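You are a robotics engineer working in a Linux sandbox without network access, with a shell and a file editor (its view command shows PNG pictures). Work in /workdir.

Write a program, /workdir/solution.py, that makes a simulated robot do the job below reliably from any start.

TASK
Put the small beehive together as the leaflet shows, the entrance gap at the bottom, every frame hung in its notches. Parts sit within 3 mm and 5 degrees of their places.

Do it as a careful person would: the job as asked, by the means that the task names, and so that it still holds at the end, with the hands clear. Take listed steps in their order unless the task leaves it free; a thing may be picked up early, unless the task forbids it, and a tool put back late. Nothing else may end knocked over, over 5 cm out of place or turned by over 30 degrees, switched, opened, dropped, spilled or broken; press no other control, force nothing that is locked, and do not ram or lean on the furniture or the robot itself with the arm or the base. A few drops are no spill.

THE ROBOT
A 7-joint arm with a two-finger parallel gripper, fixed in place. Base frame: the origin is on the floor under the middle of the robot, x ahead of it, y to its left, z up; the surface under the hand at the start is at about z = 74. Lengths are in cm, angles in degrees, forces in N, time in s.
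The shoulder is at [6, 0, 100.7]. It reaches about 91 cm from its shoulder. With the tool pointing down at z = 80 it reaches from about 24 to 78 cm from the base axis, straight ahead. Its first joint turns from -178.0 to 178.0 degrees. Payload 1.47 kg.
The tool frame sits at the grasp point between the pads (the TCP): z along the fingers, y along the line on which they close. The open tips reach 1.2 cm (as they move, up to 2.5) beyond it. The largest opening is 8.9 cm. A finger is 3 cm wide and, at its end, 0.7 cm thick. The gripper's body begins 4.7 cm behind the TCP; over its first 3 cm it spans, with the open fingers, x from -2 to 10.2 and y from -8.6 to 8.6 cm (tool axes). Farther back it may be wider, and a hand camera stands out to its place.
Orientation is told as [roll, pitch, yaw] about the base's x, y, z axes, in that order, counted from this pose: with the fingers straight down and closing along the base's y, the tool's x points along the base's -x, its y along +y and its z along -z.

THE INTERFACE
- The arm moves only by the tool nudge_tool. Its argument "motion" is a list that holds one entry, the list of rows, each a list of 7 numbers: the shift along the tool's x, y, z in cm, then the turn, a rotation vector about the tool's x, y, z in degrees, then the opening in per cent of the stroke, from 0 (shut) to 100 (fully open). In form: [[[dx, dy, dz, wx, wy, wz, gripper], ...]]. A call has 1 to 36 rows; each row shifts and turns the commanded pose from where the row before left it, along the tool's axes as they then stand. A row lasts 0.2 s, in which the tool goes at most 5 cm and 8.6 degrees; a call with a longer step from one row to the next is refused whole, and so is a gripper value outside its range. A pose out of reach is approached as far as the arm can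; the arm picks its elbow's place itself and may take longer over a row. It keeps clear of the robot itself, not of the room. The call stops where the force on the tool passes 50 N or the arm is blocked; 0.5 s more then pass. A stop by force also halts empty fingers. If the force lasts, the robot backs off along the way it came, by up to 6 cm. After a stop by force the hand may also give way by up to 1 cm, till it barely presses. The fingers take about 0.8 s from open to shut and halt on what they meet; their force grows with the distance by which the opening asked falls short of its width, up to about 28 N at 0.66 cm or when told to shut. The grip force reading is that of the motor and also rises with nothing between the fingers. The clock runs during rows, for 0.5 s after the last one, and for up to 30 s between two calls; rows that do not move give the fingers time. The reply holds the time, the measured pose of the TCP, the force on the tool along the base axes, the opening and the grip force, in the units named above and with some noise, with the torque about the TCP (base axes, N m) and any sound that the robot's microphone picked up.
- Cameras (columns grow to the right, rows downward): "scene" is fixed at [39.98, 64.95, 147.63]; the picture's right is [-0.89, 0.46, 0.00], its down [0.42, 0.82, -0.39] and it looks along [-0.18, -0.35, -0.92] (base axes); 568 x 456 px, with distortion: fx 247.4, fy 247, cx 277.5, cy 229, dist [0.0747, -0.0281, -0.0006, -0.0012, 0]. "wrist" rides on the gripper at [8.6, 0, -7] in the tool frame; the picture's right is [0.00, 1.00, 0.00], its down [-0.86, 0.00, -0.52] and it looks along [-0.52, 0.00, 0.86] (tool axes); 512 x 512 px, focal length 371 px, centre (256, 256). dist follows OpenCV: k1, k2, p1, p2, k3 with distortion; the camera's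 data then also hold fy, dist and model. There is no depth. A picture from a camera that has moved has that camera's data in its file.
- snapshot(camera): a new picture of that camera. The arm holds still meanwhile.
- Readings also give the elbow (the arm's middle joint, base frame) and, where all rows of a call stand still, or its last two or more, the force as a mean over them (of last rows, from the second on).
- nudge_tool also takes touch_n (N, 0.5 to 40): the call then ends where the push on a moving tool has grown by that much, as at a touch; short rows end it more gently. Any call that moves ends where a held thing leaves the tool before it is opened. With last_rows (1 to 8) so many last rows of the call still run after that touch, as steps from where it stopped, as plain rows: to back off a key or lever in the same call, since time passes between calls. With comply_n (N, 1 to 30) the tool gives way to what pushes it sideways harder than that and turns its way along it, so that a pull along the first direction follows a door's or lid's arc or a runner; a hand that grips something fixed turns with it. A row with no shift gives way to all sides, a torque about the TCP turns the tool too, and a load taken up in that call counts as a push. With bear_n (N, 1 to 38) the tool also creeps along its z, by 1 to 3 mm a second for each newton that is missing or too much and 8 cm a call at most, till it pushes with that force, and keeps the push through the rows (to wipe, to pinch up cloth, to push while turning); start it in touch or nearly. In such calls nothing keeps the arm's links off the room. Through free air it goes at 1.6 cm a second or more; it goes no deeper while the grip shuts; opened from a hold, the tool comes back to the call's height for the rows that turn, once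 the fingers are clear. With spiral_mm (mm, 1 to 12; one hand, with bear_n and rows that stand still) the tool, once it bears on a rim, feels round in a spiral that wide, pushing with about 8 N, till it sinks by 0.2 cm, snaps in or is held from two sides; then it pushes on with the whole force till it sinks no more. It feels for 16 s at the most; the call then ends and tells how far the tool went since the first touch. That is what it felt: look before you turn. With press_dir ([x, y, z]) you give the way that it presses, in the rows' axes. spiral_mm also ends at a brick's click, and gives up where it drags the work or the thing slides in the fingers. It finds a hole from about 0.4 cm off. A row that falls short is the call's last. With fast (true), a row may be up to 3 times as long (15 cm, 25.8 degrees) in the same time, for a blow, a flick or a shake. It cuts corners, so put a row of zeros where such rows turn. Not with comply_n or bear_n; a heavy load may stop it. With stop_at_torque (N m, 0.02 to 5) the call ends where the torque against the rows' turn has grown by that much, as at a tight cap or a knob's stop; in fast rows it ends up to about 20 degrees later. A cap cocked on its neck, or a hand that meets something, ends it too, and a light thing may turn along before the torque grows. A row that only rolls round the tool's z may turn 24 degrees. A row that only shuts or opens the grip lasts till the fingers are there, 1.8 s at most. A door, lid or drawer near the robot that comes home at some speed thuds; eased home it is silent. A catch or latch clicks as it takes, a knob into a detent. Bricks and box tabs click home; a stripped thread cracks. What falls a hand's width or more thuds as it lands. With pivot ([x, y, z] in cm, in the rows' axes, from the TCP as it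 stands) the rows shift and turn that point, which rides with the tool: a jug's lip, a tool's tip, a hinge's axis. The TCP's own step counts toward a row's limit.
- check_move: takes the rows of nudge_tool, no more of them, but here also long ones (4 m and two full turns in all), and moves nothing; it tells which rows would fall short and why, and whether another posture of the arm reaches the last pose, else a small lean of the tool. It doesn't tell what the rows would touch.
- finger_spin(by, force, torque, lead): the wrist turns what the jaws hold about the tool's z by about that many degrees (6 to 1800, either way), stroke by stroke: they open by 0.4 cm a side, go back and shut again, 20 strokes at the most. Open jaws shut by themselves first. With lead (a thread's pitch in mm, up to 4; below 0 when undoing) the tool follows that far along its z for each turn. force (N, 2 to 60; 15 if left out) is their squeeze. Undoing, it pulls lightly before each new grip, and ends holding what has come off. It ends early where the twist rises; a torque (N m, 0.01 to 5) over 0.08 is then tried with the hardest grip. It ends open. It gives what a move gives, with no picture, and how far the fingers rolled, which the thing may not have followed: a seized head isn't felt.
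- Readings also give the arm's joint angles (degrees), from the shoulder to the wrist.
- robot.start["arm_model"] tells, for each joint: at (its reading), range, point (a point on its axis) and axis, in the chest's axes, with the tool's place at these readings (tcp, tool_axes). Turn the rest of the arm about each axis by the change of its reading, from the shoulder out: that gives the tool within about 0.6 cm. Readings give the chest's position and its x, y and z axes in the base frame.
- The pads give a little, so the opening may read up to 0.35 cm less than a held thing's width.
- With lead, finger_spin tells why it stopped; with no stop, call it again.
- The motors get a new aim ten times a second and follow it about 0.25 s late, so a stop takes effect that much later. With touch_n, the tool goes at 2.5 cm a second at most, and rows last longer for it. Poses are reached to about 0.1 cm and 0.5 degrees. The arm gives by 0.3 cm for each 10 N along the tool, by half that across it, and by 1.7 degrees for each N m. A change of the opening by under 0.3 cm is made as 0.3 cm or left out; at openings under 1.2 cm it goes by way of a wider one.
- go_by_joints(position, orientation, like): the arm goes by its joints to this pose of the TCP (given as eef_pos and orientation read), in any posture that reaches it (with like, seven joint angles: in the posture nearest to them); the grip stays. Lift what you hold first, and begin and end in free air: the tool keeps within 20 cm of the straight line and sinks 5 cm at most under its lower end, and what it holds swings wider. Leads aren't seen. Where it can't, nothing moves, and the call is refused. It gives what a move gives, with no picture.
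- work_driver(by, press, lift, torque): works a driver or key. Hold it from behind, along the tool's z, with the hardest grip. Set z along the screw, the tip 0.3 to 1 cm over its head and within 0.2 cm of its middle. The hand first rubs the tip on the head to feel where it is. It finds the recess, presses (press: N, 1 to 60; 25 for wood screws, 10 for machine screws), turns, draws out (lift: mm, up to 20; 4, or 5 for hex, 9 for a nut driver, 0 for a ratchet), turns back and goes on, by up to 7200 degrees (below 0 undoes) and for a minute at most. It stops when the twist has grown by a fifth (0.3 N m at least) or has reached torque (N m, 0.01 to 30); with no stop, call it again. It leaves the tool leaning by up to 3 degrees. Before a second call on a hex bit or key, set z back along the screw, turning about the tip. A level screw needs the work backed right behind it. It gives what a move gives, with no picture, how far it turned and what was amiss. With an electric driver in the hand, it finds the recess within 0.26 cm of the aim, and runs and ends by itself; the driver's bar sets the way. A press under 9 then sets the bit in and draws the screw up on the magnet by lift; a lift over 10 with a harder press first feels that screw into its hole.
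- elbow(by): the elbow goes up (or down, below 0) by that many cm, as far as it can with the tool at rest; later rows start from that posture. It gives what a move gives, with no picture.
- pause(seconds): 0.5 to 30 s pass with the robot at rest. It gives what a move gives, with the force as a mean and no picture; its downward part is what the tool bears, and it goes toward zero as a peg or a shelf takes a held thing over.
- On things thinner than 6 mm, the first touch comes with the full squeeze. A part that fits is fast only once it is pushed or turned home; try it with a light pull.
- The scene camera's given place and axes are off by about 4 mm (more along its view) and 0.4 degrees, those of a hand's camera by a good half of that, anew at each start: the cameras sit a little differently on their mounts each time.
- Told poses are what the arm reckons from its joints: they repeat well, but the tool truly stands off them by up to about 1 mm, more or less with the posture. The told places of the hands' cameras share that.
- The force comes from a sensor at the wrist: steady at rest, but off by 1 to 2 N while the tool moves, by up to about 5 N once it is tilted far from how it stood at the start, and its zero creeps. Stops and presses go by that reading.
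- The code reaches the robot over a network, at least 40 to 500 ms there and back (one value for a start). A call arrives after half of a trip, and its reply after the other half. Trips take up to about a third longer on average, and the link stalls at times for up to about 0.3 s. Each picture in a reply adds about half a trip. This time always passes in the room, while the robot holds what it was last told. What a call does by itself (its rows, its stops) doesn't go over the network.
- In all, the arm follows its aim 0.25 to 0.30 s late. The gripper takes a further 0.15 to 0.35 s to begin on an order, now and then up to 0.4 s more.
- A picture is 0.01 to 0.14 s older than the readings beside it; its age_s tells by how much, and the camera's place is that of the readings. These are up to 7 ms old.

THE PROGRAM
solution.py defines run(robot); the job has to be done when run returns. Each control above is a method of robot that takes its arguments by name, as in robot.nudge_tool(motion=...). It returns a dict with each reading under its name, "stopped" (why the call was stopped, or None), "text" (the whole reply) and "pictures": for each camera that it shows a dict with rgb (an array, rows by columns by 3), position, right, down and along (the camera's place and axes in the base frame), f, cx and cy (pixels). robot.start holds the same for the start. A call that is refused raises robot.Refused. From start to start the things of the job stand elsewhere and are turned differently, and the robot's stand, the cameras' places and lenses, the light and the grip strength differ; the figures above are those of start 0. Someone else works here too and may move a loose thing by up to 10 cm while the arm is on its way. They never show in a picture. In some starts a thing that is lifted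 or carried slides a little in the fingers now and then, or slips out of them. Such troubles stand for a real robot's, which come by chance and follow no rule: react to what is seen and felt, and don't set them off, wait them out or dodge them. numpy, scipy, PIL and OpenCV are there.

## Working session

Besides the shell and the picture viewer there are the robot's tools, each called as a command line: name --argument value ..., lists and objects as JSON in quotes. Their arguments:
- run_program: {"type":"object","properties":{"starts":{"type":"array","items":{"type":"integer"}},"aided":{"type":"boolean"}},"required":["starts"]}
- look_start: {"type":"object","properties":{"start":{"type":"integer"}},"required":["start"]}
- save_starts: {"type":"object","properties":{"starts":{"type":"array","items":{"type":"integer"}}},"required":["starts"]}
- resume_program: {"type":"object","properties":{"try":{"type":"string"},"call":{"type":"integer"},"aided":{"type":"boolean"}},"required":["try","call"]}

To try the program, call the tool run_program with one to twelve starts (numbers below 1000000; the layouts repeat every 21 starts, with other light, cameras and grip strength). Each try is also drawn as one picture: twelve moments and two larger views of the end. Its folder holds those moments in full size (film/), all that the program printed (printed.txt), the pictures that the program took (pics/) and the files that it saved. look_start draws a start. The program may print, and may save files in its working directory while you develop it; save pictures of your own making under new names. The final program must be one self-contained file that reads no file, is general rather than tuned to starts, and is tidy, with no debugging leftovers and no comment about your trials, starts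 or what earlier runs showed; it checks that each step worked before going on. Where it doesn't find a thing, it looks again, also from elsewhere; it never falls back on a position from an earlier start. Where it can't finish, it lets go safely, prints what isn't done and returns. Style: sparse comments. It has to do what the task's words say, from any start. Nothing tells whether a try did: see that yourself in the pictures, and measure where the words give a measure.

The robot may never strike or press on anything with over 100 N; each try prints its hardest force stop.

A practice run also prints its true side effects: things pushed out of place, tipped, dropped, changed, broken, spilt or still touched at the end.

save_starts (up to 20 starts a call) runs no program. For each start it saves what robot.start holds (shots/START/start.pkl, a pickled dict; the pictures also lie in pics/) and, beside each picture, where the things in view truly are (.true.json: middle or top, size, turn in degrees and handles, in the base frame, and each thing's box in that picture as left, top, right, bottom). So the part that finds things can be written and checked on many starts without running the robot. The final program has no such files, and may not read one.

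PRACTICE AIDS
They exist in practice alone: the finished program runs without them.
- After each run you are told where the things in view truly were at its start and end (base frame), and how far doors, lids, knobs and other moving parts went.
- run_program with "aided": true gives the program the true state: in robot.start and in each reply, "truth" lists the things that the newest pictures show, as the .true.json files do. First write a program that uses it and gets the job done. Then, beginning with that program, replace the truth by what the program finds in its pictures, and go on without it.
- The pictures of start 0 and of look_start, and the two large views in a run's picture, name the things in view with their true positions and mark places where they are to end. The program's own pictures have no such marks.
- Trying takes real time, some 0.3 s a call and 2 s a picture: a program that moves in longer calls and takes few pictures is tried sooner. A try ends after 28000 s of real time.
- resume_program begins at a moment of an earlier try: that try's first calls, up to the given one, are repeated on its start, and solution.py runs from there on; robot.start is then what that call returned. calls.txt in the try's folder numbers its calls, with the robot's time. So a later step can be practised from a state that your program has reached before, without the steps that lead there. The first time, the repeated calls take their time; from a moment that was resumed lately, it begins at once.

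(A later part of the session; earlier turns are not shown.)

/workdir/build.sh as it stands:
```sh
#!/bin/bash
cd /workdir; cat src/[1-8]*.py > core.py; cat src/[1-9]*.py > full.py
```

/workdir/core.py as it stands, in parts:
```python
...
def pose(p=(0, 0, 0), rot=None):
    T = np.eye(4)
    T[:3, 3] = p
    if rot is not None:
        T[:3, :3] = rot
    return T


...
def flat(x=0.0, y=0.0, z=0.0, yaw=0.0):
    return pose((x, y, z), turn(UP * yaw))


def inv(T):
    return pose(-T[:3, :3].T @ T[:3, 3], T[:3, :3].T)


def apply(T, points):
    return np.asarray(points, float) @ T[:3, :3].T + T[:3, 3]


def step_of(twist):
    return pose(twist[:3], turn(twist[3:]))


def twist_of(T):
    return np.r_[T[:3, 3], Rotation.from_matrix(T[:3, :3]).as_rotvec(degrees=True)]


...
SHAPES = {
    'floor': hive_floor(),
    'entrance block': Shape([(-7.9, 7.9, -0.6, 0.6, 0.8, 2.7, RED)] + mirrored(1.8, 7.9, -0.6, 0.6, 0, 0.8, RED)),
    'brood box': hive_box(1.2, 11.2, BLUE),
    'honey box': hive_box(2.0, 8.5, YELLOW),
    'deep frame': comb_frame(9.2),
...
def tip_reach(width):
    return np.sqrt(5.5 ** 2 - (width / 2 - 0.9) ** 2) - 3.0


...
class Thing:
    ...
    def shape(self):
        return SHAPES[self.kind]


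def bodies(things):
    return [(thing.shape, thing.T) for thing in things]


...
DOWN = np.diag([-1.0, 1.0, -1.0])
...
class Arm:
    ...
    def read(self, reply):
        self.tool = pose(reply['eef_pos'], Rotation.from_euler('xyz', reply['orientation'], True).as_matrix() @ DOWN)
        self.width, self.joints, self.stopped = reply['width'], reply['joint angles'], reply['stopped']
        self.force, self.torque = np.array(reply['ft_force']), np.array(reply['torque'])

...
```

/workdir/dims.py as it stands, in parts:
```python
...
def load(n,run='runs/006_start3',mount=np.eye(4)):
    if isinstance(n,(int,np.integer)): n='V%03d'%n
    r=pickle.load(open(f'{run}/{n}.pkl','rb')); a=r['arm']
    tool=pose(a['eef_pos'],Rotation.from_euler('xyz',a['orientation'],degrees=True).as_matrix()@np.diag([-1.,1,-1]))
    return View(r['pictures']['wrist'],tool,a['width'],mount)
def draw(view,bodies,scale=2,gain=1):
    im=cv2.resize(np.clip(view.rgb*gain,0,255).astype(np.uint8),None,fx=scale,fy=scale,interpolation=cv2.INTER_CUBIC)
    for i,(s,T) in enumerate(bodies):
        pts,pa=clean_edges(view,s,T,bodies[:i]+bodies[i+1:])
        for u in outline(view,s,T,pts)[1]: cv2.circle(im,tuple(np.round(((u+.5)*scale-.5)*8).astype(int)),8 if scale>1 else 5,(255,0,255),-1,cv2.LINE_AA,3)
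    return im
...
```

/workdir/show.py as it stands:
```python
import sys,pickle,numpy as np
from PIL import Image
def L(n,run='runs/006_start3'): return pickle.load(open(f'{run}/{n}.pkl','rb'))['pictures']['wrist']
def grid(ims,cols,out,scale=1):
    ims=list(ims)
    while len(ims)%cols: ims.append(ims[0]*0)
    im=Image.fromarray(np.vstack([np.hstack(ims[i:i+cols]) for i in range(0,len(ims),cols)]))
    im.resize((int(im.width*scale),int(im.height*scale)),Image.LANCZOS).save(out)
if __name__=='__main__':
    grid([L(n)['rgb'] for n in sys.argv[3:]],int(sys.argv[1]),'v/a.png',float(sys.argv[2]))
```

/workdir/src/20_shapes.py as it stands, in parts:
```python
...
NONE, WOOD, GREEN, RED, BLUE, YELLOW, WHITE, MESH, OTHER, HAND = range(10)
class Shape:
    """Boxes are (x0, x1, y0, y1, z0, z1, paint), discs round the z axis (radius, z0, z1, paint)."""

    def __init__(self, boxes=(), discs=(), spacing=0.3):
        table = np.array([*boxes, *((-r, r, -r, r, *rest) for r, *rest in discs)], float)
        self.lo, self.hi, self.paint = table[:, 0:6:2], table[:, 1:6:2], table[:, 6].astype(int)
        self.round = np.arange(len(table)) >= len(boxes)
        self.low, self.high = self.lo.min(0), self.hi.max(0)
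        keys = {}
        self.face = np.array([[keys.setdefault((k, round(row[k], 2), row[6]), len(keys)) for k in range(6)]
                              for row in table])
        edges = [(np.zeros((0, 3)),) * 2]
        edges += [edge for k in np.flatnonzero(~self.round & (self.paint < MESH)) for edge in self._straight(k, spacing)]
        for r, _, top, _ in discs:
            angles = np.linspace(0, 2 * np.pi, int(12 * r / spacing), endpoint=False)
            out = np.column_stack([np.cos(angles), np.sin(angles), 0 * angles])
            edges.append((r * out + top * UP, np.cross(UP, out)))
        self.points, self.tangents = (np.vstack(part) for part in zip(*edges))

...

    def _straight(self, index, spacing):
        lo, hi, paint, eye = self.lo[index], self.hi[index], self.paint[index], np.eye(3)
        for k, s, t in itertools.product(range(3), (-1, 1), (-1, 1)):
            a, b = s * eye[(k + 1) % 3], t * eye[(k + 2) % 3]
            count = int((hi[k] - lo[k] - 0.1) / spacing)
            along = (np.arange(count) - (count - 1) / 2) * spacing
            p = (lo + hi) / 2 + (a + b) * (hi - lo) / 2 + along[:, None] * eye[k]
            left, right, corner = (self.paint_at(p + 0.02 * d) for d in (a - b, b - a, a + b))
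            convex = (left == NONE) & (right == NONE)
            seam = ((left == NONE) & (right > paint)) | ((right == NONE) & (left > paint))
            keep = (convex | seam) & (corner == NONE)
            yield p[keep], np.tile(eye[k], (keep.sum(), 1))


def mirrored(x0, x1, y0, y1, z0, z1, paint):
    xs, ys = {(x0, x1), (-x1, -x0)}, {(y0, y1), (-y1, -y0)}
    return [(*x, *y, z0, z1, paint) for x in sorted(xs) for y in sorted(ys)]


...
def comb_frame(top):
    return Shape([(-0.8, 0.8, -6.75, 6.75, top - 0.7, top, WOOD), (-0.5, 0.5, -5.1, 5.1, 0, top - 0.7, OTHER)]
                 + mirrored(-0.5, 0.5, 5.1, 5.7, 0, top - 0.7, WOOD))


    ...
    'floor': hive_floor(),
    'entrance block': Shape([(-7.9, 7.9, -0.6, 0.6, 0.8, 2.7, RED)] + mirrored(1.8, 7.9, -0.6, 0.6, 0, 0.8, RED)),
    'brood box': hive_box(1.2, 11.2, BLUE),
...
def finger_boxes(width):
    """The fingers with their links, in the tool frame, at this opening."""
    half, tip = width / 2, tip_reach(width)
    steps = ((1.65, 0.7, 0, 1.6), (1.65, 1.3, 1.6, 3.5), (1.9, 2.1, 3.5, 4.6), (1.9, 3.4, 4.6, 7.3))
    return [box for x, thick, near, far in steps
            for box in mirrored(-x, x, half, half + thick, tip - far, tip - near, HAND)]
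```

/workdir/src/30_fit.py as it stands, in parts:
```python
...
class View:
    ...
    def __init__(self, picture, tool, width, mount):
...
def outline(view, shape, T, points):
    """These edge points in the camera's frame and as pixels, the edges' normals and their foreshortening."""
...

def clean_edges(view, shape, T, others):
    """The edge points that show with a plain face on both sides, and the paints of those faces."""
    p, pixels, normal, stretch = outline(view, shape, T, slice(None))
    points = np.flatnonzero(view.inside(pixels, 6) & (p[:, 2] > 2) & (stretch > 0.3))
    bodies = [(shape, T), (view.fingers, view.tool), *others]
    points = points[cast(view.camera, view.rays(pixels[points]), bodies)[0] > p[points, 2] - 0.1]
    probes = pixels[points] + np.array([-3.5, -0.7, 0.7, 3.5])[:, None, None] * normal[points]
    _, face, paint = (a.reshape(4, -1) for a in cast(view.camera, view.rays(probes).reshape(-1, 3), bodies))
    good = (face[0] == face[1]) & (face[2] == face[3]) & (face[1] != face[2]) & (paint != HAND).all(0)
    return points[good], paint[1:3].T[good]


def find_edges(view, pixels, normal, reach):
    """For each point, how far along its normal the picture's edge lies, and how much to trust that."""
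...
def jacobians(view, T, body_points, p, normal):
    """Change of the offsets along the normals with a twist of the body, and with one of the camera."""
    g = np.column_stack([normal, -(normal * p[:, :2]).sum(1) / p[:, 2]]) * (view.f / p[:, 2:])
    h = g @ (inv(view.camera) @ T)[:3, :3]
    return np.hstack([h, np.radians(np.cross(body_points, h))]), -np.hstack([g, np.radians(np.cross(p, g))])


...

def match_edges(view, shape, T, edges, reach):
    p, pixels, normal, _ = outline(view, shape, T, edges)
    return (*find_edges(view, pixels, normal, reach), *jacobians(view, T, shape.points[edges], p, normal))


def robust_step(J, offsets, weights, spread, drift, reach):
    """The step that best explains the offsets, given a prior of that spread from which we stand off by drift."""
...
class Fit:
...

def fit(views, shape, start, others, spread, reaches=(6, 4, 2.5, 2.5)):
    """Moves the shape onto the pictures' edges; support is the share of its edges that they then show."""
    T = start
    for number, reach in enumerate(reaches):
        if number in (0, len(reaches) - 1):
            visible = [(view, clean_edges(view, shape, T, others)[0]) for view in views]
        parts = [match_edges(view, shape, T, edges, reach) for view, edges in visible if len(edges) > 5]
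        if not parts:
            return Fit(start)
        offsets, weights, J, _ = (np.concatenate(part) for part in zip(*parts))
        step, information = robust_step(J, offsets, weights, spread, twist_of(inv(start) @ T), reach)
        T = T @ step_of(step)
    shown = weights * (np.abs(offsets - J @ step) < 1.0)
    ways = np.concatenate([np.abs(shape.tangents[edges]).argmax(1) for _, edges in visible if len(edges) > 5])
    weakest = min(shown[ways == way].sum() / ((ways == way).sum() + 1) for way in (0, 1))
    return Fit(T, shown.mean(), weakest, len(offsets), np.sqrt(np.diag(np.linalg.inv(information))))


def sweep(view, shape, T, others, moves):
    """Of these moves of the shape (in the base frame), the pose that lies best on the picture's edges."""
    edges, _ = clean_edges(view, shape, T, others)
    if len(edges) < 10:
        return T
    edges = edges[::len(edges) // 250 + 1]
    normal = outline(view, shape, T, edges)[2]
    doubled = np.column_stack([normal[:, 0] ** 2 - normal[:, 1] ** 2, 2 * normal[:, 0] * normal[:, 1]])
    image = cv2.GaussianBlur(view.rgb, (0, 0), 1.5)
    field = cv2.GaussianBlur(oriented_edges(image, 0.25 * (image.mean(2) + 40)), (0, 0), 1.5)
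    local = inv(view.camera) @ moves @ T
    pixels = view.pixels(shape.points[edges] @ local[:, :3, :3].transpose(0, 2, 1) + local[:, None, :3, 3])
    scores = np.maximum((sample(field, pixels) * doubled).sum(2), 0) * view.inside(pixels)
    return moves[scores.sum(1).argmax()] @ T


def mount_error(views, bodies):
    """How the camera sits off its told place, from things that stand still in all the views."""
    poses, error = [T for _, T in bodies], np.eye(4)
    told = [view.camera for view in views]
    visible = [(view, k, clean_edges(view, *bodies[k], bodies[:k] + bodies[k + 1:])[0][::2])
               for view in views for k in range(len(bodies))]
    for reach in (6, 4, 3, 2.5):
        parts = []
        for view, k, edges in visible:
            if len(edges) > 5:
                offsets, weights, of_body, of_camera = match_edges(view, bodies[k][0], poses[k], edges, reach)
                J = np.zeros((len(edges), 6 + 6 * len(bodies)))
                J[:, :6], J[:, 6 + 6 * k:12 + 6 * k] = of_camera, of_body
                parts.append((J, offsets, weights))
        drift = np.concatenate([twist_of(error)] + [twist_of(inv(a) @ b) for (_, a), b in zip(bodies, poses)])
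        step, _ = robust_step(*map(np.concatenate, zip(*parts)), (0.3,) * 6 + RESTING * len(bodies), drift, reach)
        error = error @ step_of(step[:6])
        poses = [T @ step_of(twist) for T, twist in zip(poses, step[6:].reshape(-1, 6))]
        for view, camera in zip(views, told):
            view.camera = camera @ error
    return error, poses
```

View /workdir/v/a.png

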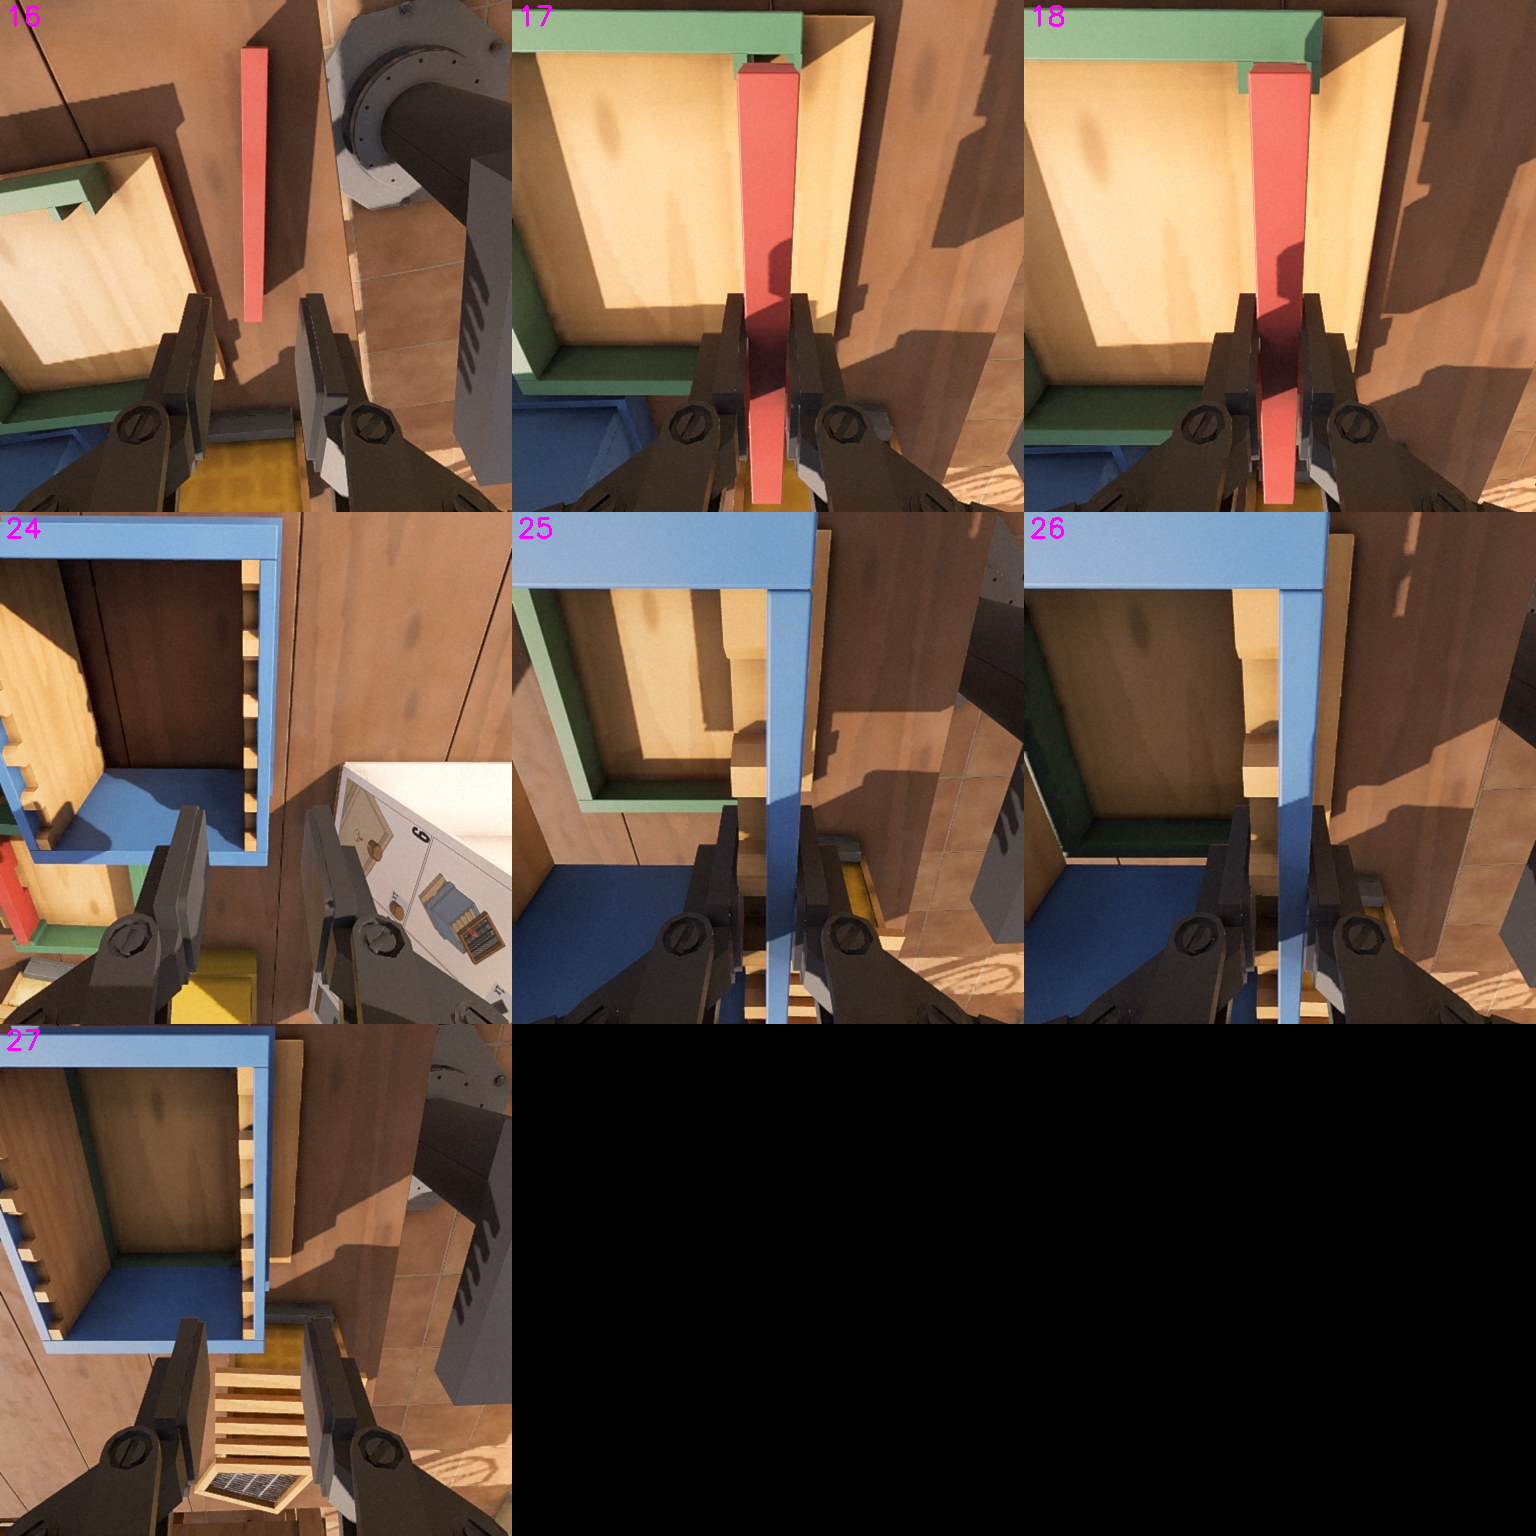

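```bash
cd /workdir; python - <<'E'
import re
p='src/20_shapes.py'; s=open(p).read()
s=s.replace("def __init__(self, boxes=(), discs=(), spacing=0.3):","def __init__(self, boxes=(), discs=(), spacing=0.3, least=0):")
s=s.replace("""        edges += [edge for k in np.flatnonzero(~self.round & (self.paint < MESH)) for edge in self._straight(k, spacing)]
""","""        for k in np.flatnonzero(~self.round & (self.paint < MESH)):
            edges += self._straight(k, spacing, least)
""")
s=s.replace("def _straight(self, index, spacing):","def _straight(self, index, spacing, least):")
s=s.replace("""            count = int((hi[k] - lo[k] - 0.1) / spacing)
            along = (np.arange(count) - (count - 1) / 2) * spacing
""","""            count = max(int((hi[k] - lo[k] - 0.1) / spacing), least * (k < 2))
            along = (np.arange(count) - (count - 1) / 2) * min(spacing, (hi[k] - lo[k]) / (count + 1))
""")
s=s.replace("+ mirrored(-0.5, 0.5, 5.1, 5.7, 0, top - 0.7, WOOD))","+ mirrored(-0.5, 0.5, 5.1, 5.7, 0, top - 0.7, WOOD), least=12)")
s=s.replace("'entrance block': Shape([(-7.9, 7.9, -0.6, 0.6, 0.8, 2.7, RED)] + mirrored(1.8, 7.9, -0.6, 0.6, 0, 0.8, RED)),",
"'entrance block': Shape([(-7.9, 7.9, -0.6, 0.6, 0.8, 2.7, RED)] + mirrored(1.8, 7.9, -0.6, 0.6, 0, 0.8, RED),\n                            least=10),")
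s=s.replace("steps = ((1.65, 0.7, 0, 1.6), (1.65, 1.3, 1.6, 3.5),","steps = ((1.65, 0.7, 0, 0.72), (1.65, 1.35, 0.72, 3.5),")
open(p,'w').write(s)
p='src/30_fit.py'; s=open(p).read()
s=s.replace('''def clean_edges(view, shape, T, others):
    """The edge points that show with a plain face on both sides, and the paints of those faces."""''','''def clean_edges(view, shape, T, others, creases=True):
    """The edge points that show with a plain face on both sides; creases have one paint on both."""''')
s=s.replace("    return points[good], paint[1:3].T[good]","    return points[good & (creases | (paint[1] != paint[2]))]")
s=s.replace('''def match_edges(view, shape, T, edges, reach):
    p, pixels, normal, _ = outline(view, shape, T, edges)
    return (*find_edges(view, pixels, normal, reach), *jacobians(view, T, shape.points[edges], p, normal))
''','''def match_edges(view, shape, T, edges, reach, pivot=np.eye(4)):
    p, pixels, normal, _ = outline(view, shape, T, edges)
    points = apply(inv(pivot), shape.points[edges])
    return (*find_edges(view, pixels, normal, reach), *jacobians(view, T @ pivot, points, p, normal))
''')
a=s.index('def fit(views'); b=s.index('def sweep(')
s=s[:a]+'''def fit(views, shape, start, others, spread, expected=None, pivot=np.eye(4), creases=True):
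    """Moves the shape onto the pictures' edges; support is the share of its edges that they then show.

    The spread tells how far it may lie off the expected pose, along and about the axes of pivot.
    """
    T, expected = start, start if expected is None else expected
    for number, reach in enumerate((6, 4, 2.5, 2.5)):
        if number in (0, 3):
            visible = [(view, clean_edges(view, shape, T, others, creases)) for view in views]
            visible = [(view, edges) for view, edges in visible if len(edges) > 5]
        if not visible:
            return Fit(start)
        parts = [match_edges(view, shape, T, edges, reach, pivot) for view, edges in visible]
        offsets, weights, J, _ = (np.concatenate(part) for part in zip(*parts))
        step, information = robust_step(J, offsets, weights, spread, twist_of(inv(expected @ pivot) @ T @ pivot), reach)
        T = T @ pivot @ step_of(step) @ inv(pivot)
    shown = weights * (np.abs(offsets - J @ step) < 1.0)
    ways = np.concatenate([np.abs(shape.tangents[edges]).argmax(1) for _, edges in visible])
    weakest = min((shown[ways == way].sum() + 1) / ((ways == way).sum() + 2) for way in (0, 1))
    return Fit(T, shown.mean(), weakest, len(offsets), np.sqrt(np.diag(np.linalg.inv(information))))


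'''+s[b:]
s=s.replace("def sweep(view, shape, T, others, moves):","def sweep(view, shape, T, others, moves, creases=True):")
s=s.replace("edges, _ = clean_edges(view, shape, T, others)","edges = clean_edges(view, shape, T, others, creases)")
s=s.replace("bodies[:k] + bodies[k + 1:])[0][::2])","bodies[:k] + bodies[k + 1:])[::2])")
open(p,'w').write(s)
s=open('dims.py').read().replace('pts,pa=clean_edges','pts=clean_edges'); open('dims.py','w').write(s)
E
./build.sh; grep -n -B1 -A1 -E 'nudge 1 .* w 1\.[0-9]+ 2' runs/012_start3/log.txt | grep -E 'mean force' | head -4 | cut -c1-150; grep -E 'plan' runs/012_start3/log.txt; grep -E 'detect (entr|brood)' runs/012_start3/log.txt;  grep -E '#(7[5-9]|13[0-3]) ' runs/012_start3/log.txt | cut -c1-150
```

```text
102:   #77 nudge 1 141.5 [32.26, -16.33, 77.38] [-0.1, -0.1, 76.7] F [-0.1, -0.4, 0.1] [0.07, -0.01, 0.0] w 1.18 27.5 j [-38, -5, 6, 162, 2, 23, 70] [
103-   #78 pause  142.7 [32.26, -16.33, 77.38] [-0.2, 0.0, 76.7] F [-0.2, -0.3, 0.1] [0.05, -0.03, 0.0] w 1.18 27.0 j [-38, -5, 6, 162, 2, 23, 70] ['m
107-   #82 pause  149.6 [41.62, -11.48, 85.0] [-0.1, 0.3, 87.2] F [-0.3, -0.3, -0.2] [0.05, -0.03, 0.0] w 1.18 27.3 j [-32, -8, 15, 146, 3, 41, 73] ['
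184:   #131 nudge 1 227.6 [66.29, 9.55, 84.29] [-0.2, 0.0, -90.1] F [0.8, 0.1, -0.1] [0.02, -0.05, 0.01] w 1.41 26.6 j [8, 34, 2, 90, -1, 56, -80] ['m
plan entrance block 0.9 [0.0, 0.0, 3.4, 0.0, 0.0, 0.0]
plan brood box 1.0 [0.0, -6.8, 10.3, 0.0, 0.0, 180.0]
plan deep frame 2.4 [0.0, 0.0, 10.6, 0.0, 0.0, 90.0]
detect brood box 0.76 [59.41  9.73 74.  ] 90.1
detect entrance block 0.9 [ 32.14 -16.23  74.  ] 76.6
   #75 nudge 2 136.6 [32.23, -16.29, 79.85] [-0.1, -0.1, 76.7] F [-0.2, -0.3, 0.1] [0.05, -0.03, 0.0] w 2.81 0.1 j [-38, -11, 6, 161, 3, 30, 70] 
   #76 nudge 13 139.9 [32.27, -16.33, 77.38] [-0.1, -0.1, 76.7] F [-0.1, -0.3, 0.2] [0.05, -0.02, -0.01] w 2.81 0.1 j [-38, -5, 6, 162, 2, 23, 70] 
   #77 nudge 1 141.5 [32.26, -16.33, 77.38] [-0.1, -0.1, 76.7] F [-0.1, -0.4, 0.1] [0.07, -0.01, 0.0] w 1.18 27.5 j [-38, -5, 6, 162, 2, 23, 70] ['mea
   #78 pause  142.7 [32.26, -16.33, 77.38] [-0.2, 0.0, 76.7] F [-0.2, -0.3, 0.1] [0.05, -0.03, 0.0] w 1.18 27.0 j [-38, -5, 6, 162, 2, 23, 70] ['mean 
   #79 nudge 3 144.0 [32.24, -16.28, 81.38] [-0.1, -0.1, 76.7] F [-0.2, -0.2, -0.2] [0.04, -0.02, -0.01] w 1.18 26.8 j [-37, -14, 6, 161, 3, 33, 69] 
   #130 nudge 20 226.0 [66.29, 9.55, 84.27] [-0.2, -0.1, -90.2] F [0.0, 0.0, -0.2] [0.01, 0.0, 0.0] w 3.18 0.0 j [8, 34, 2, 90, -1, 56, -80] 
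   #131 nudge 1 227.6 [66.29, 9.55, 84.29] [-0.2, 0.0, -90.1] F [0.8, 0.1, -0.1] [0.02, -0.05, 0.01] w 1.41 26.6 j [8, 34, 2, 90, -1, 56, -80] ['mean 
   #132 pause  228.8 [66.27, 9.55, 84.29] [-0.2, -0.1, -90.1] F [-1.1, -0.5, 1.1] [0.02, 0.12, 0.11] w 1.41 26.6 j [8, 34, 2, 90, -1, 56, -80] ['mean 
   #133 nudge 3 230.1 [66.3, 9.47, 88.2] [0.1, -0.1, -90.2] F [-0.4, -0.1, -4.6] [0.03, -0.33, -0.01] w 1.41 26.5 j [8, 31, 2, 88, -1, 60, -80] 
```

```bash
cd /workdir; cat > t11.py <<'E'
from dims import *
M=step_of(np.array([-0.022, 0.03, 0.018, 0.039, 0.213, -0.075])); R='runs/012_start3'
def tool(p,o): return pose(p,Rotation.from_euler('xyz',o,degrees=True).as_matrix()@DOWN)
cases=[('entrance block',flat(32.28,-16.28,74.0,76.65),tool([32.26,-16.33,77.38],[-.15,-.05,76.7]),flat(0,0,2.7,0)@pose((0,0,-1.8),DOWN)@pose((0,0,-tip_reach(1.2))),1.2,1.8,range(17,23)),
('brood box',flat(59.47,9.54,74,89.9),tool([66.27,9.55,84.29],[-.2,-.1,-90.1]),flat(0,-6.8,11.2,180)@pose((0,0,-3.4),DOWN)@pose((0,0,-tip_reach(1.4))),1.4,3.4,(25,26)),
('deep frame',flat(39.51,12.1,74.6,83.5),tool([39.58,12.13,85.16],[.1,0,173.5]),flat(0,0,9.2,90)@pose((0,0,-1.1),DOWN)@pose((0,0,-tip_reach(1.6))),1.6,1.1,range(29,36))]
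ims=[]
for kind,T,tl,held,th,dp,ks in cases:
    tw=twist_of(inv(T@held)@tl); print(kind,tw.round(2))
    grip=held@step_of(tw*[1,0,1,0,1,0]); S=SHAPES[kind]
    piv=grip@pose((0,0,tip_reach(th)-dp/2))
    for k in ks:
        v=load(k,R,M); T0=v.tool@inv(grip)
        out=[]
        for cre in (False,True):
            f=fit([v],S,T0,[],(.15,.03,.15,.5,1,.2),pivot=piv,creases=cre)
            out.append('%s s%.2f w%.2f n%d'%(twist_of(inv(T0@piv)@f.T@piv).round(2),f.support,f.weakest,f.count))
        print(k,*out,f.doubt.round(2))
    ims.append(draw(v,[(S,T0)]))
grid(ims[:2],2,'v/a.png')
E
python t11.py
```

```text
entrance block [ 0.05  0.01  0.01  0.15 -0.05 -0.05]
17 [ 0.04  0.   -0.08 -0.01  0.02  0.1 ] s0.93 w0.91 n77 [ 0.04  0.   -0.09 -0.01  0.12  0.09] s0.94 w0.91 n88 [0.01 0.01 0.02 0.47 0.16 0.04]
18 [ 0.07  0.04  0.12  0.13 -1.25  0.2 ] s0.97 w0.91 n79 [ 0.03  0.02 -0.08  0.06  0.46  0.05] s0.87 w0.80 n88 [0.01 0.01 0.03 0.47 0.19 0.05]
19 [ 0.05  0.01  0.13  0.02 -1.12  0.18] s0.95 w0.82 n79 [ 0.03 -0.01 -0.02 -0.04  0.14  0.06] s0.85 w0.81 n88 [0.01 0.01 0.02 0.47 0.16 0.05]
20 [ 0.05  0.03  0.14  0.1  -1.03  0.2 ] s0.94 w0.82 n79 [ 0.03  0.01 -0.    0.04  0.16  0.08] s0.85 w0.82 n87 [0.01 0.01 0.03 0.47 0.17 0.05]
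21 [ 0.02  0.03  0.14  0.1  -0.97  0.2 ] s0.99 w0.95 n78 [ 0.01  0.01 -0.01  0.05  0.2   0.09] s0.90 w0.84 n88 [0.01 0.01 0.02 0.47 0.15 0.05]
22 [ 0.04  0.01  0.1   0.06 -1.05  0.18] s0.99 w0.95 n77 [ 0.03  0.   -0.05 -0.    0.19  0.06] s0.89 w0.82 n87 [0.01 0.01 0.02 0.47 0.14 0.04]
brood box [ 0.02 -0.    0.01  0.2  -0.1   0.  ]
25 [-0.02  0.01 -0.   -0.61 -0.24  0.05] s0.99 w0.97 n139 [-0.02  0.01 -0.   -0.61 -0.24  0.05] s0.90 w0.74 n155 [0.01 0.   0.03 0.07 0.08 0.04]
26 [-0.03 -0.03 -0.06 -0.65 -0.16 -0.01] s0.98 w0.96 n137 [-0.03 -0.03 -0.05 -0.64 -0.16 -0.01] s0.89 w0.73 n153 [0.01 0.   0.03 0.08 0.08 0.04]
deep frame [ 0.07 -0.04  0.04 -0.1   0.   -0.  ]
29 [ 0.03 -0.01 -0.04 -0.1   0.1  -0.05] s0.95 w0.91 n80 [ 0.03 -0.01 -0.04 -0.1   0.09 -0.05] s0.80 w0.66 n97 [0.01 0.01 0.02 0.48 0.09 0.06]
30 [ 0.06 -0.   -0.11  0.03  0.47 -0.02] s0.83 w0.59 n78 [ 0.06 -0.   -0.11  0.03  0.47 -0.02] s0.74 w0.49 n95 [0.01 0.01 0.03 0.47 0.23 0.06]
31 [ 0.02 -0.   -0.08  0.01 -0.11 -0.01] s0.99 w0.96 n80 [ 0.02 -0.   -0.08  0.01 -0.11 -0.01] s0.87 w0.75 n97 [0.01 0.01 0.02 0.47 0.09 0.07]
32 [ 0.    0.01 -0.03  0.03 -0.44 -0.12] s0.81 w0.70 n81 [ 0.    0.01 -0.03  0.03 -0.44 -0.12] s0.73 w0.70 n97 [0.01 0.01 0.02 0.47 0.09 0.07]
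33 [ 0.02 -0.01 -0.07 -0.02 -0.08 -0.01] s1.00 w0.97 n79 [ 0.02 -0.01 -0.07 -0.02 -0.08 -0.01] s0.88 w0.75 n96 [0.01 0.01 0.02 0.47 0.09 0.07]
34 [-0.04 -0.03  0.12 -0.07 -1.19  0.1 ] s0.80 w0.67 n81 [-0.04 -0.03  0.12 -0.07 -1.19  0.1 ] s0.72 w0.67 n98 [0.01 0.01 0.02 0.47 0.09 0.07]
35 [ 0.01 -0.01  0.09  0.01 -0.9   0.09] s0.81 w0.69 n81 [ 0.01 -0.01  0.09  0.01 -0.9   0.09] s0.73 w0.69 n98 [0.01 0.01 0.02 0.47 0.11 0.07]
```

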